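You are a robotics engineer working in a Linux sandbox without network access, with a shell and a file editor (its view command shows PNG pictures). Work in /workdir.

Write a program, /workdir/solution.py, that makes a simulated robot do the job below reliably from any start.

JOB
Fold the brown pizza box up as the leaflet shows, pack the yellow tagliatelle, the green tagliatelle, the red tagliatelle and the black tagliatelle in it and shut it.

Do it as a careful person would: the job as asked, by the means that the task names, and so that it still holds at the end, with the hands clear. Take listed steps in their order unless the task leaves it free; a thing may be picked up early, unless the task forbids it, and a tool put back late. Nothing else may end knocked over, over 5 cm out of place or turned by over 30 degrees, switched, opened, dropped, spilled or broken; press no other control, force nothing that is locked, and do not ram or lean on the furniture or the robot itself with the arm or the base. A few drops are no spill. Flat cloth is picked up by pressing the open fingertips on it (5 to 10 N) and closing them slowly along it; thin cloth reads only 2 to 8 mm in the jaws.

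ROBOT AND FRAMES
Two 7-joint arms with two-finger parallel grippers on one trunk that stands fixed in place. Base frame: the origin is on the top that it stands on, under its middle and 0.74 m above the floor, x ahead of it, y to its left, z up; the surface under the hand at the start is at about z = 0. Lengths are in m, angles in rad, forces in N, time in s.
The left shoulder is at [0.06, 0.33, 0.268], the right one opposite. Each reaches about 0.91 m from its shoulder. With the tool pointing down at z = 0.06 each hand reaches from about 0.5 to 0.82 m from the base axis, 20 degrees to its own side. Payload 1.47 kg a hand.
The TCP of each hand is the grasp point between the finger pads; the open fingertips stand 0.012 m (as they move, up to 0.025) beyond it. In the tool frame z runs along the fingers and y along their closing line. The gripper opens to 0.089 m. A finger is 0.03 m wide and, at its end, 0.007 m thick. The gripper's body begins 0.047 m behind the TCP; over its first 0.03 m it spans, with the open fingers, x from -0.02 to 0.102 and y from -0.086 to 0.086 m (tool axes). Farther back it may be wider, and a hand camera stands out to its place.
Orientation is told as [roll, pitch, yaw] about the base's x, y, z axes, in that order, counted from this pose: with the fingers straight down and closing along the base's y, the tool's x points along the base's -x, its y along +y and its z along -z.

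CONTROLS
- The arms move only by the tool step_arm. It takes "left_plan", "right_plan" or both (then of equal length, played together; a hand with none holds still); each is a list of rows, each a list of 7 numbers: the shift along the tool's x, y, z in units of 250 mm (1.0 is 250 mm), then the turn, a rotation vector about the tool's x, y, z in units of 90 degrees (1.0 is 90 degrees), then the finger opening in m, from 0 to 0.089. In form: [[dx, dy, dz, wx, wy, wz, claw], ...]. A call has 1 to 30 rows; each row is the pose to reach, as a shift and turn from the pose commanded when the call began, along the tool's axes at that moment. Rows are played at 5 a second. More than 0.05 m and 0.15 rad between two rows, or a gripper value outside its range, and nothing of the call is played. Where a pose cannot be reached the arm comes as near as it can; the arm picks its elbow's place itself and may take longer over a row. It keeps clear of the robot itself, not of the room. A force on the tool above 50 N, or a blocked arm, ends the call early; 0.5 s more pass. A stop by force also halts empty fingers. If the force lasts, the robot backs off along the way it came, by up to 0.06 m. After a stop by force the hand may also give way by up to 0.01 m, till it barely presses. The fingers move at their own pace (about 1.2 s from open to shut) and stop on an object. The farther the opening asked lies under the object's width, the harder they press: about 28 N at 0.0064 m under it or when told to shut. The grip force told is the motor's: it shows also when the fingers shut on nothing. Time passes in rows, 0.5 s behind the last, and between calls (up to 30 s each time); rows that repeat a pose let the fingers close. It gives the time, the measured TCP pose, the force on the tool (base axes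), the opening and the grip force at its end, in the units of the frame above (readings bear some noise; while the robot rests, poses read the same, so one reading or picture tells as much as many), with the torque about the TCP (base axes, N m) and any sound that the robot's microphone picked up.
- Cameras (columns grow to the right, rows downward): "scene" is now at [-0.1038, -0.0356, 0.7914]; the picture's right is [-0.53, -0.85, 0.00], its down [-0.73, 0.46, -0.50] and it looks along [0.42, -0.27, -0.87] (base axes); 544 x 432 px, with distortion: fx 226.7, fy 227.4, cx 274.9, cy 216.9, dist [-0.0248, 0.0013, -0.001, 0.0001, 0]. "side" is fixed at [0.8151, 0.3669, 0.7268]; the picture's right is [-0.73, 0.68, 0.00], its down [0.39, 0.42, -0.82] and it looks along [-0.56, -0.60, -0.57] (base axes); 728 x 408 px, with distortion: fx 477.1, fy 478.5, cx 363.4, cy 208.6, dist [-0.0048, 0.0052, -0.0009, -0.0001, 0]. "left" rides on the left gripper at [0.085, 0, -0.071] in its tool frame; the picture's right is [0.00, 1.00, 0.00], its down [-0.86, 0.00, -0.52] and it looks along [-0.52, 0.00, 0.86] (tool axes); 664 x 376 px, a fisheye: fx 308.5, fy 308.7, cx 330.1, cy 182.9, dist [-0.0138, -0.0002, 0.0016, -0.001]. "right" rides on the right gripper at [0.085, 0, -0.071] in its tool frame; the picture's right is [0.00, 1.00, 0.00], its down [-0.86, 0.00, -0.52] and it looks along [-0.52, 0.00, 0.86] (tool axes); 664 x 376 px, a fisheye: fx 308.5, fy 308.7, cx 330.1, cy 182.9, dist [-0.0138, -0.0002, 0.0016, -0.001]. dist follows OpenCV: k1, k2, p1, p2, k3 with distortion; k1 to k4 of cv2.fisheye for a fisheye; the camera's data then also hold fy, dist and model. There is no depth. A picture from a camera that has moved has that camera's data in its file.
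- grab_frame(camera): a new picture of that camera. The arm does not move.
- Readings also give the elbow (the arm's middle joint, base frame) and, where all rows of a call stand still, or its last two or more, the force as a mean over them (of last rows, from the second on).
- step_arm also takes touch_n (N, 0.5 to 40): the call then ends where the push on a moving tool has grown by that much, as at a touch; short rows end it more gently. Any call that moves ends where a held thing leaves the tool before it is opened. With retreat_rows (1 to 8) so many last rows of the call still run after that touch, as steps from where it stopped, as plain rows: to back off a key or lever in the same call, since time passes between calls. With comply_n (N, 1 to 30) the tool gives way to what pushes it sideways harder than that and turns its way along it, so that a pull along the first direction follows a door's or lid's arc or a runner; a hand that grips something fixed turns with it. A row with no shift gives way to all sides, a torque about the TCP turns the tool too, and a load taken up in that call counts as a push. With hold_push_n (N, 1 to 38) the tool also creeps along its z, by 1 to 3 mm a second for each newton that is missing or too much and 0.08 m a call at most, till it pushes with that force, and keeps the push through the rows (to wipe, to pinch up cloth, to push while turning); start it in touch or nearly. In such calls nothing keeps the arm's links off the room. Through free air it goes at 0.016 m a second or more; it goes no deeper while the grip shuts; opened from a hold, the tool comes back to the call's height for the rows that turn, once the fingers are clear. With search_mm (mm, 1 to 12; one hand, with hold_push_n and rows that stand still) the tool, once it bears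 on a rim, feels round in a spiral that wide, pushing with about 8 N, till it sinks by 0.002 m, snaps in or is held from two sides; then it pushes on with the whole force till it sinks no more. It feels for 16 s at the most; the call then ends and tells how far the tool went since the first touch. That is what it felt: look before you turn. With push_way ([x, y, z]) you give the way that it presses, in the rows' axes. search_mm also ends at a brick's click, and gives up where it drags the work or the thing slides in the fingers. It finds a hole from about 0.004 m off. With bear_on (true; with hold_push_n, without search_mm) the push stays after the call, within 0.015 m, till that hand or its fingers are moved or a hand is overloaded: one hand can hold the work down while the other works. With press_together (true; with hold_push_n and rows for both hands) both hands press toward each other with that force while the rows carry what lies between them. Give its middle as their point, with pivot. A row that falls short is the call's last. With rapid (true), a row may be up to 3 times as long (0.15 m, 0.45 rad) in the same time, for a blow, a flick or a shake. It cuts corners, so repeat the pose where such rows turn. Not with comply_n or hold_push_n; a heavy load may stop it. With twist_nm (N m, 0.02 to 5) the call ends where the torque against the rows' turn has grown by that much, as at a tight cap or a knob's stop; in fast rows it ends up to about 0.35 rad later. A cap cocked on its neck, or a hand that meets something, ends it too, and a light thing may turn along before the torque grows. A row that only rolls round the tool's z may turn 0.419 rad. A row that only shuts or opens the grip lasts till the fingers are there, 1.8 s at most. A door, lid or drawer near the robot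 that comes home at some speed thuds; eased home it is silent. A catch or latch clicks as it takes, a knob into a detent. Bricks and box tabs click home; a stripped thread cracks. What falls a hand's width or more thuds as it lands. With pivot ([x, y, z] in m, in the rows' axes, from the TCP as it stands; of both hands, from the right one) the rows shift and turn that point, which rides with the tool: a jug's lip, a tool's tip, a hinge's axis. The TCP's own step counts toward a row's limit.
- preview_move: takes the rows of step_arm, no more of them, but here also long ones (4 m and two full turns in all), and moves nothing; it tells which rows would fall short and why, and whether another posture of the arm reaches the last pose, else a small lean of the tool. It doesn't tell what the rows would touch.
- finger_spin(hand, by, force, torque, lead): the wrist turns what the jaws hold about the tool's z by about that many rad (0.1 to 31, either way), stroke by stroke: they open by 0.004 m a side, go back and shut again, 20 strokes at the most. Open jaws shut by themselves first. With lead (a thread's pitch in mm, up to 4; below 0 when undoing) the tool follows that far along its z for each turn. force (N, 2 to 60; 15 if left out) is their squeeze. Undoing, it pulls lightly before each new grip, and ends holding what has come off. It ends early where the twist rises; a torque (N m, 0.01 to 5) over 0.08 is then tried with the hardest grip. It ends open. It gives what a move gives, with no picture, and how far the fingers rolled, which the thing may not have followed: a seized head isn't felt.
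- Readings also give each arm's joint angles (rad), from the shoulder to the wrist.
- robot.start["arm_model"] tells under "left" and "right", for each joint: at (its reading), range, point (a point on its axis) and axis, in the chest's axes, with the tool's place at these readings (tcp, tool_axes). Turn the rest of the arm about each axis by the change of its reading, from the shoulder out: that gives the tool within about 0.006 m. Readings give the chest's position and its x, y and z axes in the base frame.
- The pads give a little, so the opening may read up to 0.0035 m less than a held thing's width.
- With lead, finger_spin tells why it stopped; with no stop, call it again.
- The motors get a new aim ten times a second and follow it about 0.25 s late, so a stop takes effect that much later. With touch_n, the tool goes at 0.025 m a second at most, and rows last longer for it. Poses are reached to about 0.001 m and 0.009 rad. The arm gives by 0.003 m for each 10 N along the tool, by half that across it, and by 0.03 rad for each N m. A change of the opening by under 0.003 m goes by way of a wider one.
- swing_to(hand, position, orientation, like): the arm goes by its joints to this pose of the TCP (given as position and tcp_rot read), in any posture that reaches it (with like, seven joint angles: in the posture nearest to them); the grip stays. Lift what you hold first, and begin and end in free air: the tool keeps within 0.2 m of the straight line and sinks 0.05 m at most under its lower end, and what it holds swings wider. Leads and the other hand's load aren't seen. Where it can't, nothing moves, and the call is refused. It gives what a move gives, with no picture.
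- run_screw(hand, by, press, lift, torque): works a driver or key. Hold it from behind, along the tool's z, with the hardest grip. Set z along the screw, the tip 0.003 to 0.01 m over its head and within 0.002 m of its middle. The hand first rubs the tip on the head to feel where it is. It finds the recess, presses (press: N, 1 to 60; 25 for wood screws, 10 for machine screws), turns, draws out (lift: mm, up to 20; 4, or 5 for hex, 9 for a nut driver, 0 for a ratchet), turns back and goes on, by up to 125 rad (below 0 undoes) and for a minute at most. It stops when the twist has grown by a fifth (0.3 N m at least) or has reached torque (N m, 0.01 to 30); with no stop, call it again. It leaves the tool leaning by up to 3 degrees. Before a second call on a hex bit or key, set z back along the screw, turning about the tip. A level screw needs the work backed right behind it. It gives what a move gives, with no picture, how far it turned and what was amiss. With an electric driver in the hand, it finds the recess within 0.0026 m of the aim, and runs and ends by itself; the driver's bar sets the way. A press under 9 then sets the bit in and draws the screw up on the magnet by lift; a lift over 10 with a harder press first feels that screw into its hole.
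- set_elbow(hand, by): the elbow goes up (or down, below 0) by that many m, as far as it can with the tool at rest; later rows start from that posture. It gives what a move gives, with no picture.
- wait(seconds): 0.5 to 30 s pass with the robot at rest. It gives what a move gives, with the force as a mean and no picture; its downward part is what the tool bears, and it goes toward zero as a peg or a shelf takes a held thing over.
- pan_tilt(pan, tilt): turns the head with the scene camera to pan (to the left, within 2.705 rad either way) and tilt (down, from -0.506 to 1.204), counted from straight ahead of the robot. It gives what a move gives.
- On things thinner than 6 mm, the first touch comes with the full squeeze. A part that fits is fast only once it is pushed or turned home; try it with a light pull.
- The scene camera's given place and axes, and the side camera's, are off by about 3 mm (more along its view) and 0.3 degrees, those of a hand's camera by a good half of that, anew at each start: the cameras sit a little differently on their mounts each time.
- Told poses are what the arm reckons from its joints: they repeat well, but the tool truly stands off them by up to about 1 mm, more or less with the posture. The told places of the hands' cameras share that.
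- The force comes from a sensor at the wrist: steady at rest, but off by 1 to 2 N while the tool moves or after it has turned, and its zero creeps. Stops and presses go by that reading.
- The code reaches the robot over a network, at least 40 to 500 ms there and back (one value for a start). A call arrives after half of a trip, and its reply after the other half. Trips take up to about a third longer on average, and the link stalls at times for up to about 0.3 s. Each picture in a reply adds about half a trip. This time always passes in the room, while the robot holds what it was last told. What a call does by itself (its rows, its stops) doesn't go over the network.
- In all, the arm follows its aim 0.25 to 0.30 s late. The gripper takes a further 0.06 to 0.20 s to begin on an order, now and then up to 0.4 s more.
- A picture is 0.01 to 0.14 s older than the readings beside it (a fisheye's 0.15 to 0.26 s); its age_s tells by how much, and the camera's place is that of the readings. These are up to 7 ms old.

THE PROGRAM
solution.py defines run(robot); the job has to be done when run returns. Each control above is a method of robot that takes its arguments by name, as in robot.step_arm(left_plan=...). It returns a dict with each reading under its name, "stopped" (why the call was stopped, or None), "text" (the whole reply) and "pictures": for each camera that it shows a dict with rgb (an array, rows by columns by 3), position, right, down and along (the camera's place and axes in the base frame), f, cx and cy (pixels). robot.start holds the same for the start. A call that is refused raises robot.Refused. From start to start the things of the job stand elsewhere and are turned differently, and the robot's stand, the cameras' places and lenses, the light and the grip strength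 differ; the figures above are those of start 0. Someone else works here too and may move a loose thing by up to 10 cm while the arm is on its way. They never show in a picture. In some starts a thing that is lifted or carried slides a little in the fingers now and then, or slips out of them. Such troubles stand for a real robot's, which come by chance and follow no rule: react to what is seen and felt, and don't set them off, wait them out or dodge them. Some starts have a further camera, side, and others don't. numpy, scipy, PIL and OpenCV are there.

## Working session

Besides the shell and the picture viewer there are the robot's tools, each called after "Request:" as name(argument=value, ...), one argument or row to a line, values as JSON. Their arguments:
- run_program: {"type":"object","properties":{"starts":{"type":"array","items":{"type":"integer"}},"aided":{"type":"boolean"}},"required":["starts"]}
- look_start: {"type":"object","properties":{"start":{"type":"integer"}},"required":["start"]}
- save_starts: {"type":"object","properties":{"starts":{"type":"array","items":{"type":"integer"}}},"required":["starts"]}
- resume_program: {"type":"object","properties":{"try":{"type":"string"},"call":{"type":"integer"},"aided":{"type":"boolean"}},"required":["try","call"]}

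Start 0 reads:
clock: 0.0
left_position: [0.3844, -0.0749, 0.3232]
left_tcp_rot: [0.0, 0.0, 0.0]
left_contact_force: [0.0, 0.0, 0.0]
left_moment: [0.0, 0.0, 0.0]
left_opening: 0.0888
left_grasp_force: 0.1
left_joint angles: [0.815, 0.138, 0.087, 1.602, -0.012, 1.401, -2.238]
left_elbow: [0.12, 0.2601, 0.5511]
right_position: [0.0681, -0.7306, 0.341]
right_tcp_rot: [0.0, -0.001, -0.002]
right_contact_force: [0.0, 0.0, 0.0]
right_moment: [0.0, 0.0, 0.0]
right_opening: 0.0888
right_grasp_force: 0.1
right_joint angles: [-1.388, -0.267, -0.141, 1.991, -0.037, 1.415, 1.627]
right_elbow: [0.0479, -0.3049, 0.5639]
chest position: [0.0002, 0.0001, 0.2681]
chest axes: [[1.0, 0.0004, 0.0], [-0.0004, 1.0, 0.0], [0.0, 0.0, 1.0]]
head pan, tilt: [-0.564, 1.049]
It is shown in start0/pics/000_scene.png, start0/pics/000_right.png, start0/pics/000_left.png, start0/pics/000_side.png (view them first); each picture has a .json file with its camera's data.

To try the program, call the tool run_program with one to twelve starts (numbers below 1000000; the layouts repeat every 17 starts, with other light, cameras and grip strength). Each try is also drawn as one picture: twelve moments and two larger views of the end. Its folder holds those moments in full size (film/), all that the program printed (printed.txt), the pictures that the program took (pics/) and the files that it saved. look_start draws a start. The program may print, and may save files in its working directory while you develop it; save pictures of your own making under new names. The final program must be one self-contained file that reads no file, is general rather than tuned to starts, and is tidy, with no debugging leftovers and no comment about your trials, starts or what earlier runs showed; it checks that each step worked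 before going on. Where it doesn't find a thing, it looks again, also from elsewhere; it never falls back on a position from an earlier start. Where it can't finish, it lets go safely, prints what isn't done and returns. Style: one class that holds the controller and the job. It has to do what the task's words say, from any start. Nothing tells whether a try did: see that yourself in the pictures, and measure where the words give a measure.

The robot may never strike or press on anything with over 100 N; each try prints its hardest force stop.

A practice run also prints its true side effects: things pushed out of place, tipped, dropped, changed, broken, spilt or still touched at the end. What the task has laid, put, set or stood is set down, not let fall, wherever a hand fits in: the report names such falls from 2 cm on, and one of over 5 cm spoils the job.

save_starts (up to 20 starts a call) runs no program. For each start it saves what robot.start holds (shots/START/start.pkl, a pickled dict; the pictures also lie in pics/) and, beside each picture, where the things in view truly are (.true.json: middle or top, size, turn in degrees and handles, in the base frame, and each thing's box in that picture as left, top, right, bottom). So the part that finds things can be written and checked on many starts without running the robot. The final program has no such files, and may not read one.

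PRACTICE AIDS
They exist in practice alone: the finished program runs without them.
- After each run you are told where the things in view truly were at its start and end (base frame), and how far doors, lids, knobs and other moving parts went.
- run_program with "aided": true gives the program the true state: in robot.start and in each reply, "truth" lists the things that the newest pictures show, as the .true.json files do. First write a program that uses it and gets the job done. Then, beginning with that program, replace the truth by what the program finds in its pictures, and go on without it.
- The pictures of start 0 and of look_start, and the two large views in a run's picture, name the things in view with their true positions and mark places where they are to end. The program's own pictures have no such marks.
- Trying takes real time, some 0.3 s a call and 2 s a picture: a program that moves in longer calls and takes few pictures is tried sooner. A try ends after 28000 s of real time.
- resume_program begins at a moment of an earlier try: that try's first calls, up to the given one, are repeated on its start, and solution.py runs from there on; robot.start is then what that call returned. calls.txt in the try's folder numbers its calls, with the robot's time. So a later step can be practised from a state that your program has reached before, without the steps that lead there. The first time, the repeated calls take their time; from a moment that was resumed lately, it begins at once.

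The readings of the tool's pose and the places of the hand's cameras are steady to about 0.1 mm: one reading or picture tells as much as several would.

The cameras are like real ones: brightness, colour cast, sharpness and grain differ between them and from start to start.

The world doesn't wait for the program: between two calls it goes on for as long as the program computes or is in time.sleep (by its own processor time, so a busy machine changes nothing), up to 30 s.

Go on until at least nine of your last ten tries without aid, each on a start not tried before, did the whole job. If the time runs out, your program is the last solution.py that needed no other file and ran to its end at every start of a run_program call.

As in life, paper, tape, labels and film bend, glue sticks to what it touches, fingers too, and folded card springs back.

```bash
cd /workdir; ls -laR . | head -60; nproc; free -g; python3 -V; python3 -c "import cv2,scipy,numpy;print(cv2.__version__,scipy.__version__,numpy.__version__)"
```

```text
.:
total 16
drwxr-xr-x  4 agent agent 4096 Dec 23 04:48 .
drwxr-xr-x 22 root  root  4096 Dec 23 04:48 ..
drwxr-xr-x  2 agent agent 4096 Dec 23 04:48 pics
drwxr-xr-x  3 agent agent 4096 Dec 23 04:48 start0

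./pics:
total 8
drwxr-xr-x 2 agent agent 4096 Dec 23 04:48 .
drwxr-xr-x 4 agent agent 4096 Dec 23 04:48 ..

./start0:
total 12
drwxr-xr-x 3 agent agent 4096 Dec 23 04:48 .
drwxr-xr-x 4 agent agent 4096 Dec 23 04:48 ..
drwxr-xr-x 2 agent agent 4096 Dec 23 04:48 pics

./start0/pics:
total 1512
drwxr-xr-x 2 agent agent   4096 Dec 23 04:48 .
drwxr-xr-x 3 agent agent   4096 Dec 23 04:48 ..
-rw-r--r-- 1 agent agent    273 Jan  1  1970 000_left.json
-rw-r--r-- 1 agent agent 386210 Jan  1  1970 000_left.png
-rw-r--r-- 1 agent agent    276 Jan  1  1970 000_right.json
-rw-r--r-- 1 agent agent 380678 Jan  1  1970 000_right.png
-rw-r--r-- 1 agent agent    279 Jan  1  1970 000_scene.json
-rw-r--r-- 1 agent agent 319418 Jan  1  1970 000_scene.png
-rw-r--r-- 1 agent agent    277 Jan  1  1970 000_side.json
-rw-r--r-- 1 agent agent 431899 Jan  1  1970 000_side.png
2
               total        used        free      shared  buff/cache   available
Mem:               3           0           3           0           0           3
Swap:              0           0           0
Python 3.13.15
4.12.0 1.16.1 2.3.5
```

View /workdir/start0/pics/000_scene.png

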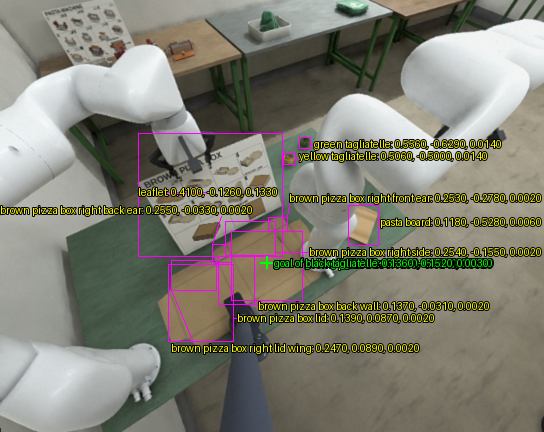

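View /workdir/start0/pics/000_side.png

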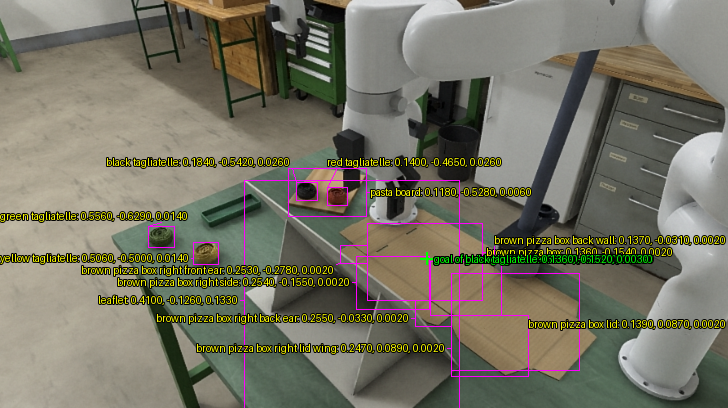

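View /workdir/start0/pics/000_left.png

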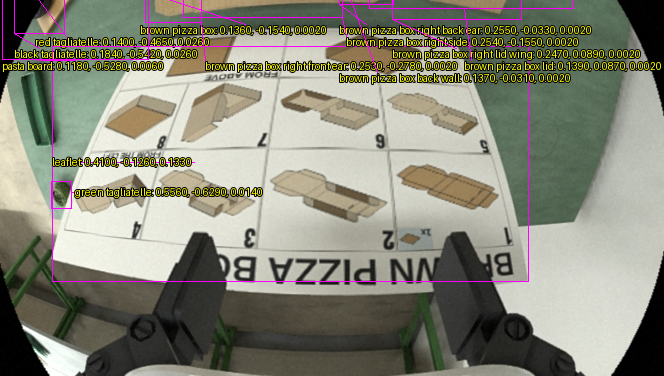

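View /workdir/start0/pics/000_right.png

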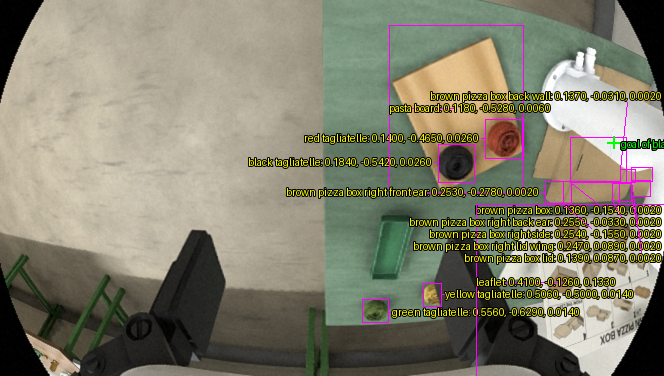

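Request:
save_starts(
  starts=[0,1,2,3,4,5,6,7,8,9,10,11,12,13,14,15,16],
)

```text
shots/0: start.pkl, pics/000_scene.true.json, pics/000_right.true.json, pics/000_left.true.json, pics/000_side.true.json
shots/1: start.pkl, pics/000_scene.true.json, pics/000_right.true.json, pics/000_left.true.json, pics/000_side.true.json
shots/2: start.pkl, pics/000_scene.true.json, pics/000_right.true.json, pics/000_left.true.json, pics/000_side.true.json
shots/3: start.pkl, pics/000_scene.true.json, pics/000_right.true.json, pics/000_left.true.json, pics/000_side.true.json
shots/4: start.pkl, pics/000_scene.true.json, pics/000_right.true.json, pics/000_left.true.json, pics/000_side.true.json
shots/5: start.pkl, pics/000_scene.true.json, pics/000_right.true.json, pics/000_left.true.json, pics/000_side.true.json
shots/6: start.pkl, pics/000_scene.true.json, pics/000_right.true.json, pics/000_left.true.json, pics/000_side.true.json
shots/7: start.pkl, pics/000_scene.true.json, pics/000_right.true.json, pics/000_left.true.json, pics/000_side.true.json
shots/8: start.pkl, pics/000_scene.true.json, pics/000_right.true.json, pics/000_left.true.json, pics/000_side.true.json
shots/9: start.pkl, pics/000_scene.true.json, pics/000_right.true.json, pics/000_left.true.json, pics/000_side.true.json
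shots/10: start.pkl, pics/000_scene.true.json, pics/000_right.true.json, pics/000_left.true.json, pics/000_side.true.json
shots/11: start.pkl, pics/000_scene.true.json, pics/000_right.true.json, pics/000_left.true.json, pics/000_side.true.json
shots/12: start.pkl, pics/000_scene.true.json, pics/000_right.true.json, pics/000_left.true.json, pics/000_side.true.json
shots/13: start.pkl, pics/000_scene.true.json, pics/000_right.true.json, pics/000_left.true.json, pics/000_side.true.json
shots/14: start.pkl, pics/000_scene.true.json, pics/000_right.true.json, pics/000_left.true.json, pics/000_side.true.json
shots/15: start.pkl, pics/000_scene.true.json, pics/000_right.true.json, pics/000_left.true.json, pics/000_side.true.json
shots/16: start.pkl, pics/000_scene.true.json, pics/000_right.true.json, pics/000_left.true.json, pics/000_side.true.json
```

```bash
cd /workdir; cat start0/pics/*.json; ls -R shots | head -40
```

```text
{"position": [0.2985, -0.0745, 0.3934], "right": [-0.0007, 1.0, -0.0009], "down": [0.856, 0.0011, 0.5169], "along": [0.5169, -0.0004, -0.856], "f": 308.5, "cx": 330.1, "cy": 182.9, "fy": 308.7, "dist": [-0.0138, -0.0002, 0.0016, -0.001], "model": "fisheye", "age_s": 0.213}{"position": [-0.0186, -0.7296, 0.4104], "right": [0.0008, 1.0, -0.0002], "down": [0.8554, -0.0006, 0.5179], "along": [0.5179, -0.0005, -0.8554], "f": 308.5, "cx": 330.1, "cy": 182.9, "fy": 308.7, "dist": [-0.0138, -0.0002, 0.0016, -0.001], "model": "fisheye", "age_s": 0.228}{"position": [-0.1038, -0.0356, 0.7914], "right": [-0.5342, -0.8453, 0.0], "down": [-0.7327, 0.4631, -0.4987], "along": [0.4216, -0.2664, -0.8668], "f": 226.7, "cx": 274.9, "cy": 216.9, "fy": 227.4, "dist": [-0.0248, 0.0013, -0.001, 0.0001, 0], "model": "radial", "age_s": 0.042}{"position": [0.8151, 0.3669, 0.7268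], "right": [-0.7341, 0.6791, 0.0], "down": [0.3876, 0.419, -0.8211], "along": [-0.5576, -0.6028, -0.5708], "f": 477.1, "cx": 363.4, "cy": 208.6, "fy": 478.5, "dist": [-0.0048, 0.0052, -0.0009, -0.0001, 0], "model": "radial", "age_s": 0.045}shots:
0
1
10
11
12
13
14
15
16
2
3
4
5
6
7
8
9

shots/0:
pics
start.pkl

shots/0/pics:
000_left.json
000_left.png
000_left.true.json
000_right.json
000_right.png
000_right.true.json
000_scene.json
000_scene.png
000_scene.true.json
000_side.json
000_side.png
000_side.true.json

shots/1:
pics
start.pkl
```

```bash
cd /workdir; cat shots/0/pics/000_side.true.json; echo; python3 -c "
import pickle
s=pickle.load(open('shots/0/start.pkl','rb'))
for k,v in s.items():
    if k=='pictures':
        for c,p in v.items(): print(c,{a:(b if a!='rgb' else b.shape) for a,b in p.items()})
    else: print(k,repr(v))
"
```

```text
{"time_s": 0.0, "things": [{"name": "brown pizza box", "centre": [0.136, -0.154, 0.002], "size": [0.183, 0.193, 0.003], "yaw": -1.0, "tilt": 0, "foot_top_z": [0.0, 0.003], "box": [367, 223, 482, 300]}, {"name": "yellow tagliatelle", "centre": [0.506, -0.5, 0.014], "size": [0.055, 0.054, 0.028], "yaw": 104.0, "tilt": 0, "foot_top_z": [0.0, 0.028], "box": [193, 242, 218, 264]}, {"name": "brown pizza box inside", "top": [0.136, -0.152, 0.003], "size": [0.156, 0.156], "yaw": -1.0}, {"name": "green tagliatelle", "centre": [0.556, -0.629, 0.014], "size": [0.055, 0.054, 0.028], "yaw": -16.0, "tilt": 0, "foot_top_z": [0.0, 0.028], "box": [148, 226, 174, 247]}, {"name": "red tagliatelle", "centre": [0.14, -0.465, 0.026], "size": [0.055, 0.054, 0.028], "yaw": -160.0, "tilt": 0, "foot_top_z": [0.012, 0.04], "box": [327, 187, 347, 205]}, {"name": "black tagliatelle", "centre": [0.184, -0.542, 0.026], "size": [0.055, 0.054, 0.028], "yaw":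 -120.0, "tilt": 0, "foot_top_z": [0.012, 0.04], "box": [296, 182, 317, 200]}, {"name": "leaflet", "centre": [0.41, -0.126, 0.133], "size": [0.42, 0.193, 0.265], "yaw": -91.0, "tilt": 0, "foot_top_z": [0.0, 0.265], "box": [244, 180, 459, 418]}, {"name": "brown pizza box right back ear", "centre": [0.255, -0.033, 0.002], "handles": [[0.251, -0.01, 0.002]], "moves": "turns", "axis": [1.0, -0.01, 0.0], "pivot": [0.256, -0.062, 0.002], "now": 0.0, "shut_open": [90.0, 0.0], "box": [415, 300, 451, 326]}, {"name": "brown pizza box right side", "centre": [0.254, -0.155, 0.002], "moves": "turns", "axis": [-0.01, -1.0, 0.0], "pivot": [0.228, -0.155, 0.002], "now": 0.0, "shut_open": [90.0, 0.0], "box": [356, 256, 429, 309]}, {"name": "brown pizza box right lid wing", "centre": [0.247, 0.089, 0.002], "handles": [[0.263, 0.102, 0.002]], "moves": "turns", "axis": [-0.01, -1.0, 0.0], "pivot": [0.226, 0.086, 0.002], "now": 0.0, "shut_open": [90.0, 0.0], "box": [451, 315, 528, 376]}, {"name": "pasta board", "centre": [0.118, -0.528, 0.006], "size": [0.16, 0.2, 0.012], "yaw": -60.0, "tilt": 0, "foot_top_z": [0.0, 0.012], "box": [288, 168, 366, 216]}, {"name": "brown pizza box right front ear", "centre": [0.253, -0.278, 0.002], "handles": [[0.248, -0.301, 0.002]], "moves": "turns", "axis": [-1.0, 0.01, 0.0], "pivot": [0.254, -0.249, 0.002], "now": -0.0, "shut_open": [90.0, 0.0], "box": [340, 245, 367, 263]}, {"name": "brown pizza box back wall", "centre": [0.137, -0.031, 0.002], "moves": "turns", "axis": [1.0, -0.01, 0.0], "pivot": [0.137, -0.058, 0.002], "now": -0.0, "shut_open": [90.0, 0.0], "box": [430, 261, 501, 315]}, {"name": "brown pizza box lid", "centre": [0.139, 0.087, 0.002], "moves": "turns", "axis": [1.0, -0.01, 0.0], "pivot": [0.138, -0.005, 0.002], "now": 0.0, "shut_open": [90.0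, 0.0], "box": [451, 273, 579, 370]}]}
stopped None
text 'clock: 0.0\nleft_position: [0.3844, -0.0749, 0.3232]\nleft_tcp_rot: [0.0, 0.0, 0.0]\nleft_contact_force: [0.0, 0.0, 0.0]\nleft_moment: [0.0, 0.0, 0.0]\nleft_opening: 0.0888\nleft_grasp_force: 0.1\nleft_joint angles: [0.815, 0.138, 0.087, 1.602, -0.012, 1.401, -2.238]\nleft_elbow: [0.12, 0.2601, 0.5511]\nright_position: [0.0681, -0.7306, 0.341]\nright_tcp_rot: [0.0, -0.001, -0.002]\nright_contact_force: [0.0, 0.0, 0.0]\nright_moment: [0.0, 0.0, 0.0]\nright_opening: 0.0888\nright_grasp_force: 0.1\nright_joint angles: [-1.388, -0.267, -0.141, 1.991, -0.037, 1.415, 1.627]\nright_elbow: [0.0479, -0.3049, 0.5639]\nchest position: [0.0002, 0.0001, 0.2681]\nchest axes: [[1.0, 0.0004, 0.0], [-0.0004, 1.0, 0.0], [0.0, 0.0, 1.0]]\nhead pan, tilt: [-0.564, 1.049]'
clock 0.0
left_position [0.3844, -0.0749, 0.3232]
left_tcp_rot [0.0, 0.0, 0.0]
left_contact_force [0.0, 0.0, 0.0]
left_moment [0.0, 0.0, 0.0]
left_opening 0.0888
left_grasp_force 0.1
left_joint angles [0.815, 0.138, 0.087, 1.602, -0.012, 1.401, -2.238]
left_elbow [0.12, 0.2601, 0.5511]
right_position [0.0681, -0.7306, 0.341]
right_tcp_rot [0.0, -0.001, -0.002]
right_contact_force [0.0, 0.0, 0.0]
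right_moment [0.0, 0.0, 0.0]
right_opening 0.0888
right_grasp_force 0.1
right_joint angles [-1.388, -0.267, -0.141, 1.991, -0.037, 1.415, 1.627]
right_elbow [0.0479, -0.3049, 0.5639]
chest position [0.0002, 0.0001, 0.2681]
chest axes [[1.0, 0.0004, 0.0], [-0.0004, 1.0, 0.0], [0.0, 0.0, 1.0]]
head pan, tilt [-0.564, 1.049]
scene {'position': array([-0.1038, -0.0356,  0.7914]), 'right': array([-0.5342, -0.8453,  0.    ]), 'down': array([-0.7327,  0.4631, -0.4987]), 'along': array([ 0.4216, -0.2664, -0.8668]), 'f': 226.7, 'cx': 274.9, 'cy': 216.9, 'fy': 227.4, 'dist': array([-0.0248,  0.0013, -0.001 ,  0.0001,  0.    ]), 'model': 'radial', 'age_s': 0.042, 'rgb': (432, 544, 3)}
right {'position': array([-0.0186, -0.7296,  0.4104]), 'right': array([ 8.e-04,  1.e+00, -2.e-04]), 'down': array([ 8.554e-01, -6.000e-04,  5.179e-01]), 'along': array([ 5.179e-01, -5.000e-04, -8.554e-01]), 'f': 308.5, 'cx': 330.1, 'cy': 182.9, 'fy': 308.7, 'dist': array([-0.0138, -0.0002,  0.0016, -0.001 ]), 'model': 'fisheye', 'age_s': 0.228, 'rgb': (376, 664, 3)}
left {'position': array([ 0.2985, -0.0745,  0.3934]), 'right': array([-7.e-04,  1.e+00, -9.e-04]), 'down': array([0.856 , 0.0011, 0.5169]), 'along': array([ 5.169e-01, -4.000e-04, -8.560e-01]), 'f': 308.5, 'cx': 330.1, 'cy': 182.9, 'fy': 308.7, 'dist': array([-0.0138, -0.0002,  0.0016, -0.001 ]), 'model': 'fisheye', 'age_s': 0.213, 'rgb': (376, 664, 3)}
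side {'position': array([0.8151, 0.3669, 0.7268]), 'right': array([-0.7341,  0.6791,  0.    ]), 'down': array([ 0.3876,  0.419 , -0.8211]), 'along': array([-0.5576, -0.6028, -0.5708]), 'f': 477.1, 'cx': 363.4, 'cy': 208.6, 'fy': 478.5, 'dist': array([-0.0048,  0.0052, -0.0009, -0.0001,  0.    ]), 'model': 'radial', 'age_s': 0.045, 'rgb': (408, 728, 3)}
arm_model {'left': {'at': [0.81507, 0.13788, 0.08796, 1.60186, -0.01204, 1.4022, -2.23769], 'range': [[-3.05433, 3.05433], [-2.02458, 2.05949], [-3.05433, 3.05433], [-0.05236, 3.15905], [-3.05433, 3.05433], [-1.65806, 3.10669], [-3.05433, 3.05433]], 'point': [[0.06, 0.33, 0.0], [0.06, 0.33, 0.0], [0.0876, 0.3007, 0.2903], [0.1198, 0.2598, 0.2831], [0.3373, -0.0152, 0.302], [0.3373, -0.0152, 0.302], [0.3843, -0.075, 0.205]], 'axis': [[0.0, 0.0, -1.0], [0.7278, 0.6858, 0.0], [-0.0943, 0.1001, -0.9905], [0.7847, 0.6198, -0.0121], [-0.6095, 0.7749, 0.1677], [0.786, 0.6182, -0.0001], [0.0001, 0.0001, 1.0]], 'slides': [False, False, False, False, False, False, False], 'tcp': [0.3843, -0.075, 0.0552], 'tool_axes': [[-1.0, 0.0005, 0.0001], [0.0005, 1.0, -0.0001], [-0.0001, -0.0001, -1.0]]}, 'right': {'at': [-1.38719, -0.26651, -0.14085, 1.99055, -0.03648, 1.41546, 1.62595], 'range': [[-3.05433, 3.05433], [-2.02458, 2.05949], [-3.05433, 3.05433], [-0.05236, 3.15905], [-3.05433, 3.05433], [-1.65806, 3.10669], [-3.05433, 3.05433]], 'point': [[0.06, -0.33, 0.0], [0.06, -0.33, 0.0], [0.0459, -0.2542, 0.2827], [0.0478, -0.3048, 0.2964], [0.0637, -0.6548, 0.3198], [0.0637, -0.6548, 0.3198], [0.0678, -0.7307, 0.2227]], 'axis': [[0.0, 0.0, 1.0], [0.9832, 0.1827, 0.0], [-0.0481, 0.2589, 0.9647], [0.9982, 0.0476, 0.037], [0.0528, -0.9865, -0.1551], [0.9986, 0.0533, 0.0009], [0.0009, 0.0004, -1.0]], 'slides': [False, False, False, False, False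, False, False], 'tcp': [0.0679, -0.7306, 0.0729], 'tool_axes': [[-1.0, 0.0019, -0.0009], [0.0019, 1.0, 0.0004], [0.0009, 0.0004, -1.0]]}}
```

```bash
cd /workdir; python3 -c "
import json,glob
for i in range(17):
    d={}
    for f in glob.glob(f'shots/{i}/pics/*.true.json'):
        j=json.load(open(f))
        L=j if isinstance(j,list) else j.get('things',j)
        for t in L: d[t['name']]=t
    print('START',i)
    for k,t in d.items():
        if k.startswith('brown pizza box ') : continue
        print('  ',{a:b for a,b in t.items() if a not in('box',)})
"
```

```text
START 0
   {'name': 'brown pizza box', 'centre': [0.136, -0.154, 0.002], 'size': [0.183, 0.193, 0.003], 'yaw': -1.0, 'tilt': 0, 'foot_top_z': [0.0, 0.003]}
   {'name': 'yellow tagliatelle', 'centre': [0.506, -0.5, 0.014], 'size': [0.055, 0.054, 0.028], 'yaw': 104.0, 'tilt': 0, 'foot_top_z': [0.0, 0.028]}
   {'name': 'green tagliatelle', 'centre': [0.556, -0.629, 0.014], 'size': [0.055, 0.054, 0.028], 'yaw': -16.0, 'tilt': 0, 'foot_top_z': [0.0, 0.028]}
   {'name': 'red tagliatelle', 'centre': [0.14, -0.465, 0.026], 'size': [0.055, 0.054, 0.028], 'yaw': -160.0, 'tilt': 0, 'foot_top_z': [0.012, 0.04]}
   {'name': 'black tagliatelle', 'centre': [0.184, -0.542, 0.026], 'size': [0.055, 0.054, 0.028], 'yaw': -120.0, 'tilt': 0, 'foot_top_z': [0.012, 0.04]}
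   {'name': 'leaflet', 'centre': [0.41, -0.126, 0.133], 'size': [0.42, 0.193, 0.265], 'yaw': -91.0, 'tilt': 0, 'foot_top_z': [0.0, 0.265]}
   {'name': 'pasta board', 'centre': [0.118, -0.528, 0.006], 'size': [0.16, 0.2, 0.012], 'yaw': -60.0, 'tilt': 0, 'foot_top_z': [0.0, 0.012]}
START 1
   {'name': 'brown pizza box', 'centre': [0.142, -0.149, 0.002], 'size': [0.183, 0.193, 0.003], 'yaw': 6.0, 'tilt': 0, 'foot_top_z': [0.0, 0.003]}
   {'name': 'yellow tagliatelle', 'centre': [0.468, -0.361, 0.014], 'size': [0.055, 0.054, 0.028], 'yaw': 102.0, 'tilt': 0, 'foot_top_z': [0.0, 0.028]}
   {'name': 'green tagliatelle', 'centre': [0.558, -0.579, 0.014], 'size': [0.055, 0.054, 0.028], 'yaw': 37.0, 'tilt': 0, 'foot_top_z': [0.0, 0.028]}
   {'name': 'red tagliatelle', 'centre': [0.181, -0.47, 0.026], 'size': [0.055, 0.054, 0.028], 'yaw': 176.0, 'tilt': 0, 'foot_top_z': [0.012, 0.04]}
   {'name': 'black tagliatelle', 'centre': [0.19, -0.558, 0.026], 'size': [0.055, 0.054, 0.028], 'yaw': -144.0, 'tilt': 0, 'foot_top_z': [0.012, 0.04]}
   {'name': 'leaflet', 'centre': [0.447, -0.06, 0.133], 'size': [0.42, 0.193, 0.265], 'yaw': -80.0, 'tilt': 0, 'foot_top_z': [0.0, 0.265]}
   {'name': 'pasta board', 'centre': [0.135, -0.519, 0.006], 'size': [0.16, 0.2, 0.012], 'yaw': -84.0, 'tilt': 0, 'foot_top_z': [0.0, 0.012]}
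   {'name': 'crumb tray', 'centre': [0.37, -0.62, 0.01], 'size': [0.148, 0.056, 0.02], 'yaw': -3.0, 'tilt': 0, 'foot_top_z': [0.0, 0.02]}
START 2
   {'name': 'brown pizza box', 'centre': [0.11, -0.165, 0.002], 'size': [0.183, 0.193, 0.003], 'yaw': 2.0, 'tilt': 0, 'foot_top_z': [0.0, 0.003]}
   {'name': 'yellow tagliatelle', 'centre': [0.391, -0.491, 0.014], 'size': [0.055, 0.054, 0.028], 'yaw': 91.0, 'tilt': 0, 'foot_top_z': [0.0, 0.028]}
   {'name': 'green tagliatelle', 'centre': [0.557, -0.528, 0.014], 'size': [0.055, 0.054, 0.028], 'yaw': 1.0, 'tilt': 0, 'foot_top_z': [0.0, 0.028]}
   {'name': 'red tagliatelle', 'centre': [0.14, -0.466, 0.026], 'size': [0.055, 0.054, 0.028], 'yaw': 175.0, 'tilt': 0, 'foot_top_z': [0.012, 0.04]}
   {'name': 'black tagliatelle', 'centre': [0.147, -0.554, 0.026], 'size': [0.055, 0.054, 0.028], 'yaw': -145.0, 'tilt': 0, 'foot_top_z': [0.012, 0.04]}
   {'name': 'leaflet', 'centre': [0.51, -0.165, 0.133], 'size': [0.42, 0.193, 0.265], 'yaw': -94.0, 'tilt': 0, 'foot_top_z': [0.0, 0.265]}
   {'name': 'pasta board', 'centre': [0.093, -0.514, 0.006], 'size': [0.16, 0.2, 0.012], 'yaw': -85.0, 'tilt': 0, 'foot_top_z': [0.0, 0.012]}
   {'name': 'crumb tray', 'centre': [0.37, -0.62, 0.01], 'size': [0.148, 0.056, 0.02], 'yaw': -3.0, 'tilt': 0, 'foot_top_z': [0.0, 0.02]}
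START 3
   {'name': 'brown pizza box', 'centre': [0.144, -0.146, 0.002], 'size': [0.183, 0.193, 0.003], 'yaw': 56.0, 'tilt': 0, 'foot_top_z': [0.0, 0.003]}
   {'name': 'yellow tagliatelle', 'centre': [0.549, -0.116, 0.014], 'size': [0.055, 0.054, 0.028], 'yaw': 118.0, 'tilt': 0, 'foot_top_z': [0.0, 0.028]}
   {'name': 'green tagliatelle', 'centre': [0.713, -0.255, 0.014], 'size': [0.055, 0.054, 0.028], 'yaw': 66.0, 'tilt': 0, 'foot_top_z': [0.0, 0.028]}
   {'name': 'red tagliatelle', 'centre': [0.337, -0.374, 0.026], 'size': [0.055, 0.054, 0.028], 'yaw': -170.0, 'tilt': 0, 'foot_top_z': [0.012, 0.04]}
   {'name': 'black tagliatelle', 'centre': [0.366, -0.457, 0.026], 'size': [0.055, 0.054, 0.028], 'yaw': -130.0, 'tilt': 0, 'foot_top_z': [0.012, 0.04]}
   {'name': 'leaflet', 'centre': [0.289, 0.082, 0.133], 'size': [0.42, 0.193, 0.265], 'yaw': -42.0, 'tilt': 0, 'foot_top_z': [0.0, 0.265]}
   {'name': 'pasta board', 'centre': [0.304, -0.432, 0.006], 'size': [0.16, 0.2, 0.012], 'yaw': -70.0, 'tilt': 0, 'foot_top_z': [0.0, 0.012]}
   {'name': 'crumb tray', 'centre': [0.559, -0.318, 0.01], 'size': [0.148, 0.056, 0.02], 'yaw': 42.0, 'tilt': 0, 'foot_top_z': [0.0, 0.02]}
START 4
   {'name': 'brown pizza box', 'centre': [0.103, -0.156, 0.002], 'size': [0.183, 0.193, 0.003], 'yaw': 43.0, 'tilt': 0, 'foot_top_z': [0.0, 0.003]}
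   {'name': 'yellow tagliatelle', 'centre': [0.537, -0.093, 0.014], 'size': [0.055, 0.054, 0.028], 'yaw': 163.0, 'tilt': 0, 'foot_top_z': [0.0, 0.028]}
   {'name': 'green tagliatelle', 'centre': [0.658, -0.174, 0.014], 'size': [0.055, 0.054, 0.028], 'yaw': 90.0, 'tilt': 0, 'foot_top_z': [0.0, 0.028]}
   {'name': 'red tagliatelle', 'centre': [0.365, -0.344, 0.026], 'size': [0.055, 0.054, 0.028], 'yaw': -164.0, 'tilt': 0, 'foot_top_z': [0.012, 0.04]}
   {'name': 'black tagliatelle', 'centre': [0.403, -0.423, 0.026], 'size': [0.055, 0.054, 0.028], 'yaw': -124.0, 'tilt': 0, 'foot_top_z': [0.012, 0.04]}
   {'name': 'leaflet', 'centre': [0.297, 0.072, 0.133], 'size': [0.42, 0.193, 0.265], 'yaw': -31.0, 'tilt': 0, 'foot_top_z': [0.0, 0.265]}
   {'name': 'pasta board', 'centre': [0.339, -0.405, 0.006], 'size': [0.16, 0.2, 0.012], 'yaw': -64.0, 'tilt': 0, 'foot_top_z': [0.0, 0.012]}
   {'name': 'crumb tray', 'centre': [0.559, -0.318, 0.01], 'size': [0.148, 0.056, 0.02], 'yaw': 42.0, 'tilt': 0, 'foot_top_z': [0.0, 0.02]}
START 5
   {'name': 'brown pizza box', 'centre': [0.167, -0.132, 0.002], 'size': [0.183, 0.193, 0.003], 'yaw': -3.0, 'tilt': 0, 'foot_top_z': [0.0, 0.003]}
   {'name': 'yellow tagliatelle', 'centre': [0.384, -0.415, 0.014], 'size': [0.055, 0.054, 0.028], 'yaw': 77.0, 'tilt': 0, 'foot_top_z': [0.0, 0.028]}
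   {'name': 'green tagliatelle', 'centre': [0.505, -0.682, 0.014], 'size': [0.055, 0.054, 0.028], 'yaw': 15.0, 'tilt': 0, 'foot_top_z': [0.0, 0.028]}
   {'name': 'red tagliatelle', 'centre': [0.173, -0.475, 0.026], 'size': [0.055, 0.054, 0.028], 'yaw': -178.0, 'tilt': 0, 'foot_top_z': [0.012, 0.04]}
   {'name': 'black tagliatelle', 'centre': [0.192, -0.561, 0.026], 'size': [0.055, 0.054, 0.028], 'yaw': -138.0, 'tilt': 0, 'foot_top_z': [0.012, 0.04]}
   {'name': 'leaflet', 'centre': [0.431, -0.055, 0.133], 'size': [0.42, 0.193, 0.265], 'yaw': -92.0, 'tilt': 0, 'foot_top_z': [0.0, 0.265]}
   {'name': 'pasta board', 'centre': [0.134, -0.529, 0.006], 'size': [0.16, 0.2, 0.012], 'yaw': -78.0, 'tilt': 0, 'foot_top_z': [0.0, 0.012]}
   {'name': 'crumb tray', 'centre': [0.37, -0.62, 0.01], 'size': [0.148, 0.056, 0.02], 'yaw': -3.0, 'tilt': 0, 'foot_top_z': [0.0, 0.02]}
START 6
   {'name': 'brown pizza box', 'centre': [0.188, 0.134, 0.002], 'size': [0.183, 0.193, 0.003], 'yaw': 9.0, 'tilt': 0, 'foot_top_z': [0.0, 0.003]}
   {'name': 'yellow tagliatelle', 'centre': [0.432, -0.129, 0.014], 'size': [0.055, 0.054, 0.028], 'yaw': 86.0, 'tilt': 0, 'foot_top_z': [0.0, 0.028]}
   {'name': 'green tagliatelle', 'centre': [0.567, -0.309, 0.014], 'size': [0.055, 0.054, 0.028], 'yaw': 40.0, 'tilt': 0, 'foot_top_z': [0.0, 0.028]}
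   {'name': 'red tagliatelle', 'centre': [0.222, -0.136, 0.026], 'size': [0.055, 0.054, 0.028], 'yaw': 169.0, 'tilt': 0, 'foot_top_z': [0.012, 0.04]}
   {'name': 'black tagliatelle', 'centre': [0.221, -0.224, 0.026], 'size': [0.055, 0.054, 0.028], 'yaw': -151.0, 'tilt': 0, 'foot_top_z': [0.012, 0.04]}
   {'name': 'leaflet', 'centre': [0.489, 0.166, 0.133], 'size': [0.42, 0.193, 0.265], 'yaw': -82.0, 'tilt': 0, 'foot_top_z': [0.0, 0.265]}
   {'name': 'crumb tray', 'centre': [0.37, -0.32, 0.01], 'size': [0.148, 0.056, 0.02], 'yaw': -3.0, 'tilt': 0, 'foot_top_z': [0.0, 0.02]}
START 7
   {'name': 'brown pizza box', 'centre': [0.123, -0.159, 0.002], 'size': [0.183, 0.193, 0.003], 'yaw': 5.0, 'tilt': 0, 'foot_top_z': [0.0, 0.003]}
   {'name': 'yellow tagliatelle', 'centre': [0.472, -0.533, 0.014], 'size': [0.055, 0.054, 0.028], 'yaw': 110.0, 'tilt': 0, 'foot_top_z': [0.0, 0.028]}
   {'name': 'green tagliatelle', 'centre': [0.576, -0.663, 0.014], 'size': [0.055, 0.054, 0.028], 'yaw': -10.0, 'tilt': 0, 'foot_top_z': [0.0, 0.028]}
   {'name': 'red tagliatelle', 'centre': [0.178, -0.489, 0.026], 'size': [0.055, 0.054, 0.028], 'yaw': 158.0, 'tilt': 0, 'foot_top_z': [0.012, 0.04]}
   {'name': 'black tagliatelle', 'centre': [0.159, -0.575, 0.026], 'size': [0.055, 0.054, 0.028], 'yaw': -162.0, 'tilt': 0, 'foot_top_z': [0.012, 0.04]}
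   {'name': 'leaflet', 'centre': [0.475, -0.168, 0.133], 'size': [0.42, 0.193, 0.265], 'yaw': -81.0, 'tilt': 0, 'foot_top_z': [0.0, 0.265]}
   {'name': 'pasta board', 'centre': [0.12, -0.521, 0.006], 'size': [0.16, 0.2, 0.012], 'yaw': -102.0, 'tilt': 0, 'foot_top_z': [0.0, 0.012]}
START 8
   {'name': 'brown pizza box', 'centre': [0.137, -0.142, 0.002], 'size': [0.183, 0.193, 0.003], 'yaw': -2.0, 'tilt': 0, 'foot_top_z': [0.0, 0.003]}
   {'name': 'yellow tagliatelle', 'centre': [0.383, -0.482, 0.014], 'size': [0.055, 0.054, 0.028], 'yaw': 65.0, 'tilt': 0, 'foot_top_z': [0.0, 0.028]}
   {'name': 'green tagliatelle', 'centre': [0.509, -0.612, 0.014], 'size': [0.055, 0.054, 0.028], 'yaw': 36.0, 'tilt': 0, 'foot_top_z': [0.0, 0.028]}
   {'name': 'red tagliatelle', 'centre': [0.211, -0.48, 0.026], 'size': [0.055, 0.054, 0.028], 'yaw': 164.0, 'tilt': 0, 'foot_top_z': [0.012, 0.04]}
   {'name': 'black tagliatelle', 'centre': [0.202, -0.567, 0.026], 'size': [0.055, 0.054, 0.028], 'yaw': -156.0, 'tilt': 0, 'foot_top_z': [0.012, 0.04]}
   {'name': 'leaflet', 'centre': [0.41, -0.141, 0.133], 'size': [0.42, 0.193, 0.265], 'yaw': -83.0, 'tilt': 0, 'foot_top_z': [0.0, 0.265]}
   {'name': 'pasta board', 'centre': [0.157, -0.518, 0.006], 'size': [0.16, 0.2, 0.012], 'yaw': -96.0, 'tilt': 0, 'foot_top_z': [0.0, 0.012]}
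   {'name': 'crumb tray', 'centre': [0.37, -0.62, 0.01], 'size': [0.148, 0.056, 0.02], 'yaw': -3.0, 'tilt': 0, 'foot_top_z': [0.0, 0.02]}
START 9
   {'name': 'brown pizza box', 'centre': [0.108, -0.161, 0.002], 'size': [0.183, 0.193, 0.003], 'yaw': -1.0, 'tilt': 0, 'foot_top_z': [0.0, 0.003]}
   {'name': 'yellow tagliatelle', 'centre': [0.388, -0.501, 0.014], 'size': [0.055, 0.054, 0.028], 'yaw': 117.0, 'tilt': 0, 'foot_top_z': [0.0, 0.028]}
   {'name': 'green tagliatelle', 'centre': [0.57, -0.628, 0.014], 'size': [0.055, 0.054, 0.028], 'yaw': -20.0, 'tilt': 0, 'foot_top_z': [0.0, 0.028]}
   {'name': 'red tagliatelle', 'centre': [0.163, -0.49, 0.026], 'size': [0.055, 0.054, 0.028], 'yaw': 156.0, 'tilt': 0, 'foot_top_z': [0.012, 0.04]}
   {'name': 'black tagliatelle', 'centre': [0.141, -0.576, 0.026], 'size': [0.055, 0.054, 0.028], 'yaw': -164.0, 'tilt': 0, 'foot_top_z': [0.012, 0.04]}
   {'name': 'leaflet', 'centre': [0.468, -0.191, 0.133], 'size': [0.42, 0.193, 0.265], 'yaw': -84.0, 'tilt': 0, 'foot_top_z': [0.0, 0.265]}
   {'name': 'pasta board', 'centre': [0.104, -0.52, 0.006], 'size': [0.16, 0.2, 0.012], 'yaw': -104.0, 'tilt': 0, 'foot_top_z': [0.0, 0.012]}
START 10
   {'name': 'brown pizza box', 'centre': [0.079, -0.16, 0.002], 'size': [0.183, 0.193, 0.003], 'yaw': 2.0, 'tilt': 0, 'foot_top_z': [0.0, 0.003]}
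   {'name': 'yellow tagliatelle', 'centre': [0.481, -0.532, 0.014], 'size': [0.055, 0.054, 0.028], 'yaw': 88.0, 'tilt': 0, 'foot_top_z': [0.0, 0.028]}
   {'name': 'green tagliatelle', 'centre': [0.559, -0.646, 0.014], 'size': [0.055, 0.054, 0.028], 'yaw': 33.0, 'tilt': 0, 'foot_top_z': [0.0, 0.028]}
   {'name': 'red tagliatelle', 'centre': [0.176, -0.479, 0.026], 'size': [0.055, 0.054, 0.028], 'yaw': 171.0, 'tilt': 0, 'foot_top_z': [0.012, 0.04]}
   {'name': 'black tagliatelle', 'centre': [0.179, -0.566, 0.026], 'size': [0.055, 0.054, 0.028], 'yaw': -149.0, 'tilt': 0, 'foot_top_z': [0.012, 0.04]}
   {'name': 'leaflet', 'centre': [0.457, -0.113, 0.133], 'size': [0.42, 0.193, 0.265], 'yaw': -94.0, 'tilt': 0, 'foot_top_z': [0.0, 0.265]}
   {'name': 'pasta board', 'centre': [0.127, -0.524, 0.006], 'size': [0.16, 0.2, 0.012], 'yaw': -89.0, 'tilt': 0, 'foot_top_z': [0.0, 0.012]}
   {'name': 'crumb tray', 'centre': [0.37, -0.62, 0.01], 'size': [0.148, 0.056, 0.02], 'yaw': -3.0, 'tilt': 0, 'foot_top_z': [0.0, 0.02]}
START 11
   {'name': 'brown pizza box', 'centre': [0.186, -0.144, 0.002], 'size': [0.183, 0.193, 0.003], 'yaw': -5.0, 'tilt': 0, 'foot_top_z': [0.0, 0.003]}
   {'name': 'yellow tagliatelle', 'centre': [0.438, -0.37, 0.014], 'size': [0.055, 0.054, 0.028], 'yaw': 73.0, 'tilt': 0, 'foot_top_z': [0.0, 0.028]}
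   {'name': 'green tagliatelle', 'centre': [0.507, -0.524, 0.014], 'size': [0.055, 0.054, 0.028], 'yaw': 41.0, 'tilt': 0, 'foot_top_z': [0.0, 0.028]}
   {'name': 'red tagliatelle', 'centre': [0.183, -0.459, 0.026], 'size': [0.055, 0.054, 0.028], 'yaw': -167.0, 'tilt': 0, 'foot_top_z': [0.012, 0.04]}
   {'name': 'black tagliatelle', 'centre': [0.217, -0.54, 0.026], 'size': [0.055, 0.054, 0.028], 'yaw': -127.0, 'tilt': 0, 'foot_top_z': [0.012, 0.04]}
   {'name': 'leaflet', 'centre': [0.467, -0.085, 0.133], 'size': [0.42, 0.193, 0.265], 'yaw': -88.0, 'tilt': 0, 'foot_top_z': [0.0, 0.265]}
   {'name': 'pasta board', 'centre': [0.154, -0.519, 0.006], 'size': [0.16, 0.2, 0.012], 'yaw': -67.0, 'tilt': 0, 'foot_top_z': [0.0, 0.012]}
START 12
   {'name': 'brown pizza box', 'centre': [0.185, -0.145, 0.002], 'size': [0.183, 0.193, 0.003], 'yaw': 9.0, 'tilt': 0, 'foot_top_z': [0.0, 0.003]}
   {'name': 'yellow tagliatelle', 'centre': [0.46, -0.458, 0.014], 'size': [0.055, 0.054, 0.028], 'yaw': 86.0, 'tilt': 0, 'foot_top_z': [0.0, 0.028]}
   {'name': 'green tagliatelle', 'centre': [0.501, -0.556, 0.014], 'size': [0.055, 0.054, 0.028], 'yaw': -6.0, 'tilt': 0, 'foot_top_z': [0.0, 0.028]}
   {'name': 'red tagliatelle', 'centre': [0.191, -0.439, 0.026], 'size': [0.055, 0.054, 0.028], 'yaw': 177.0, 'tilt': 0, 'foot_top_z': [0.012, 0.04]}
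   {'name': 'black tagliatelle', 'centre': [0.202, -0.526, 0.026], 'size': [0.055, 0.054, 0.028], 'yaw': -143.0, 'tilt': 0, 'foot_top_z': [0.012, 0.04]}
   {'name': 'leaflet', 'centre': [0.452, -0.123, 0.133], 'size': [0.42, 0.193, 0.265], 'yaw': -82.0, 'tilt': 0, 'foot_top_z': [0.0, 0.265]}
   {'name': 'pasta board', 'centre': [0.147, -0.489, 0.006], 'size': [0.16, 0.2, 0.012], 'yaw': -83.0, 'tilt': 0, 'foot_top_z': [0.0, 0.012]}
   {'name': 'crumb tray', 'centre': [0.37, -0.62, 0.01], 'size': [0.148, 0.056, 0.02], 'yaw': -3.0, 'tilt': 0, 'foot_top_z': [0.0, 0.02]}
START 13
   {'name': 'brown pizza box', 'centre': [0.196, -0.169, 0.002], 'size': [0.183, 0.193, 0.003], 'yaw': -6.0, 'tilt': 0, 'foot_top_z': [0.0, 0.003]}
   {'name': 'yellow tagliatelle', 'centre': [0.465, -0.525, 0.014], 'size': [0.055, 0.054, 0.028], 'yaw': 112.0, 'tilt': 0, 'foot_top_z': [0.0, 0.028]}
   {'name': 'green tagliatelle', 'centre': [0.524, -0.661, 0.014], 'size': [0.055, 0.054, 0.028], 'yaw': -13.0, 'tilt': 0, 'foot_top_z': [0.0, 0.028]}
   {'name': 'red tagliatelle', 'centre': [0.187, -0.447, 0.026], 'size': [0.055, 0.054, 0.028], 'yaw': -177.0, 'tilt': 0, 'foot_top_z': [0.012, 0.04]}
   {'name': 'black tagliatelle', 'centre': [0.207, -0.532, 0.026], 'size': [0.055, 0.054, 0.028], 'yaw': -137.0, 'tilt': 0, 'foot_top_z': [0.012, 0.04]}
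   {'name': 'leaflet', 'centre': [0.466, -0.191, 0.133], 'size': [0.42, 0.193, 0.265], 'yaw': -86.0, 'tilt': 0, 'foot_top_z': [0.0, 0.265]}
   {'name': 'pasta board', 'centre': [0.149, -0.501, 0.006], 'size': [0.16, 0.2, 0.012], 'yaw': -77.0, 'tilt': 0, 'foot_top_z': [0.0, 0.012]}
START 14
   {'name': 'brown pizza box', 'centre': [0.061, 0.166, 0.002], 'size': [0.183, 0.193, 0.003], 'yaw': -6.0, 'tilt': 0, 'foot_top_z': [0.0, 0.003]}
   {'name': 'yellow tagliatelle', 'centre': [0.545, -0.12, 0.014], 'size': [0.055, 0.054, 0.028], 'yaw': 92.0, 'tilt': 0, 'foot_top_z': [0.0, 0.028]}
   {'name': 'green tagliatelle', 'centre': [0.536, -0.273, 0.014], 'size': [0.055, 0.054, 0.028], 'yaw': 26.0, 'tilt': 0, 'foot_top_z': [0.0, 0.028]}
   {'name': 'red tagliatelle', 'centre': [0.191, -0.137, 0.026], 'size': [0.055, 0.054, 0.028], 'yaw': 173.0, 'tilt': 0, 'foot_top_z': [0.012, 0.04]}
   {'name': 'black tagliatelle', 'centre': [0.196, -0.225, 0.026], 'size': [0.055, 0.054, 0.028], 'yaw': -147.0, 'tilt': 0, 'foot_top_z': [0.012, 0.04]}
   {'name': 'leaflet', 'centre': [0.48, 0.202, 0.133], 'size': [0.42, 0.193, 0.265], 'yaw': -88.0, 'tilt': 0, 'foot_top_z': [0.0, 0.265]}
   {'name': 'crumb tray', 'centre': [0.37, -0.32, 0.01], 'size': [0.148, 0.056, 0.02], 'yaw': -3.0, 'tilt': 0, 'foot_top_z': [0.0, 0.02]}
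   {'name': 'pasta board', 'centre': [0.144, -0.183, 0.006], 'size': [0.16, 0.2, 0.012], 'yaw': -87.0, 'tilt': 0, 'foot_top_z': [0.0, 0.012]}
START 15
   {'name': 'brown pizza box', 'centre': [0.199, -0.126, 0.002], 'size': [0.183, 0.193, 0.003], 'yaw': -23.0, 'tilt': 0, 'foot_top_z': [0.0, 0.003]}
   {'name': 'yellow tagliatelle', 'centre': [0.466, -0.538, 0.014], 'size': [0.055, 0.054, 0.028], 'yaw': 92.0, 'tilt': 0, 'foot_top_z': [0.0, 0.028]}
   {'name': 'green tagliatelle', 'centre': [0.548, -0.529, 0.014], 'size': [0.055, 0.054, 0.028], 'yaw': 12.0, 'tilt': 0, 'foot_top_z': [0.0, 0.028]}
   {'name': 'red tagliatelle', 'centre': [0.251, -0.437, 0.026], 'size': [0.055, 0.054, 0.028], 'yaw': 173.0, 'tilt': 0, 'foot_top_z': [0.012, 0.04]}
   {'name': 'black tagliatelle', 'centre': [0.255, -0.525, 0.026], 'size': [0.055, 0.054, 0.028], 'yaw': -147.0, 'tilt': 0, 'foot_top_z': [0.012, 0.04]}
   {'name': 'leaflet', 'centre': [0.512, -0.179, 0.133], 'size': [0.42, 0.193, 0.265], 'yaw': -92.0, 'tilt': 0, 'foot_top_z': [0.0, 0.265]}
   {'name': 'pasta board', 'centre': [0.203, -0.483, 0.006], 'size': [0.16, 0.2, 0.012], 'yaw': -87.0, 'tilt': 0, 'foot_top_z': [0.0, 0.012]}
   {'name': 'crumb tray', 'centre': [0.37, -0.62, 0.01], 'size': [0.148, 0.056, 0.02], 'yaw': -3.0, 'tilt': 0, 'foot_top_z': [0.0, 0.02]}
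START 16
   {'name': 'brown pizza box', 'centre': [0.163, -0.131, 0.002], 'size': [0.183, 0.193, 0.003], 'yaw': -6.0, 'tilt': 0, 'foot_top_z': [0.0, 0.003]}
   {'name': 'yellow tagliatelle', 'centre': [0.493, -0.523, 0.014], 'size': [0.055, 0.054, 0.028], 'yaw': 69.0, 'tilt': 0, 'foot_top_z': [0.0, 0.028]}
   {'name': 'green tagliatelle', 'centre': [0.55, -0.626, 0.014], 'size': [0.055, 0.054, 0.028], 'yaw': 16.0, 'tilt': 0, 'foot_top_z': [0.0, 0.028]}
   {'name': 'red tagliatelle', 'centre': [0.298, -0.435, 0.026], 'size': [0.055, 0.054, 0.028], 'yaw': 170.0, 'tilt': 0, 'foot_top_z': [0.012, 0.04]}
   {'name': 'black tagliatelle', 'centre': [0.297, -0.523, 0.026], 'size': [0.055, 0.054, 0.028], 'yaw': -150.0, 'tilt': 0, 'foot_top_z': [0.012, 0.04]}
   {'name': 'leaflet', 'centre': [0.434, -0.063, 0.133], 'size': [0.42, 0.193, 0.265], 'yaw': -91.0, 'tilt': 0, 'foot_top_z': [0.0, 0.265]}
```

```bash
cd /workdir; python3 -c "
import cv2,numpy as np,pickle
for cam in ['scene','side']:
  ims=[]
  for i in range(17):
    s=pickle.load(open(f'shots/{i}/start.pkl','rb'))
    if cam in s['pictures']:
        im=s['pictures'][cam]['rgb'][:,:,::-1].copy()
        cv2.putText(im,str(i),(10,30),0,1,(0,0,255),2)
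        ims.append(im)
    if cam=='scene': print(i,s['left_position'],s['right_position'],s['head pan, tilt'],s['chest position'],s['pictures']['scene']['position'],s['left_joint angles'],s['right_joint angles'], s['left_tcp_rot'],s['right_tcp_rot'],[(k,v['rgb'].shape,v['f']) for k,v in s['pictures'].items()])
  while len(ims)%9: ims.append(ims[0]*0)
  for k in range(2):
    cv2.imwrite(f'pics/all_{cam}{k}.png',np.vstack([np.hstack(ims[k*9+r*3:k*9+r*3+3]) for r in range(3)]))
"
```

```text
0 [0.3844, -0.0749, 0.3232] [0.0681, -0.7306, 0.341] [-0.564, 1.049] [0.0002, 0.0001, 0.2681] [-0.1038 -0.0356  0.7914] [0.815, 0.138, 0.087, 1.602, -0.012, 1.401, -2.238] [-1.388, -0.267, -0.141, 1.991, -0.037, 1.415, 1.627] [0.0, 0.0, 0.0] [0.0, -0.001, -0.002] [('scene', (432, 544, 3), 226.7), ('right', (376, 664, 3), 308.5), ('left', (376, 664, 3), 308.5), ('side', (408, 728, 3), 477.1)]Traceback (most recent call last):
  File "<string>", line 11, in <module>
    if cam=='scene': print(i,s['left_position'],s['right_position'],s['head pan, tilt'],s['chest position'],s['pictures']['scene']['position'],s['left_joint angles'],s['right_joint angles'], s['left_tcp_rot'],s['right_tcp_rot'],[(k,v['rgb'].shape,v['f']) for k,v in s['pictures'].items()])
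                                                                    ~^^^^^^^^^^^^^^^^^^
KeyError: 'head pan, tilt'
```

View /workdir/pics/all_scene0.png

```text
The path /workdir/pics/all_scene0.png does not exist. Please provide a valid path.
```

View /workdir/pics/all_side0.png

```text
The path /workdir/pics/all_side0.png does not exist. Please provide a valid path.
```

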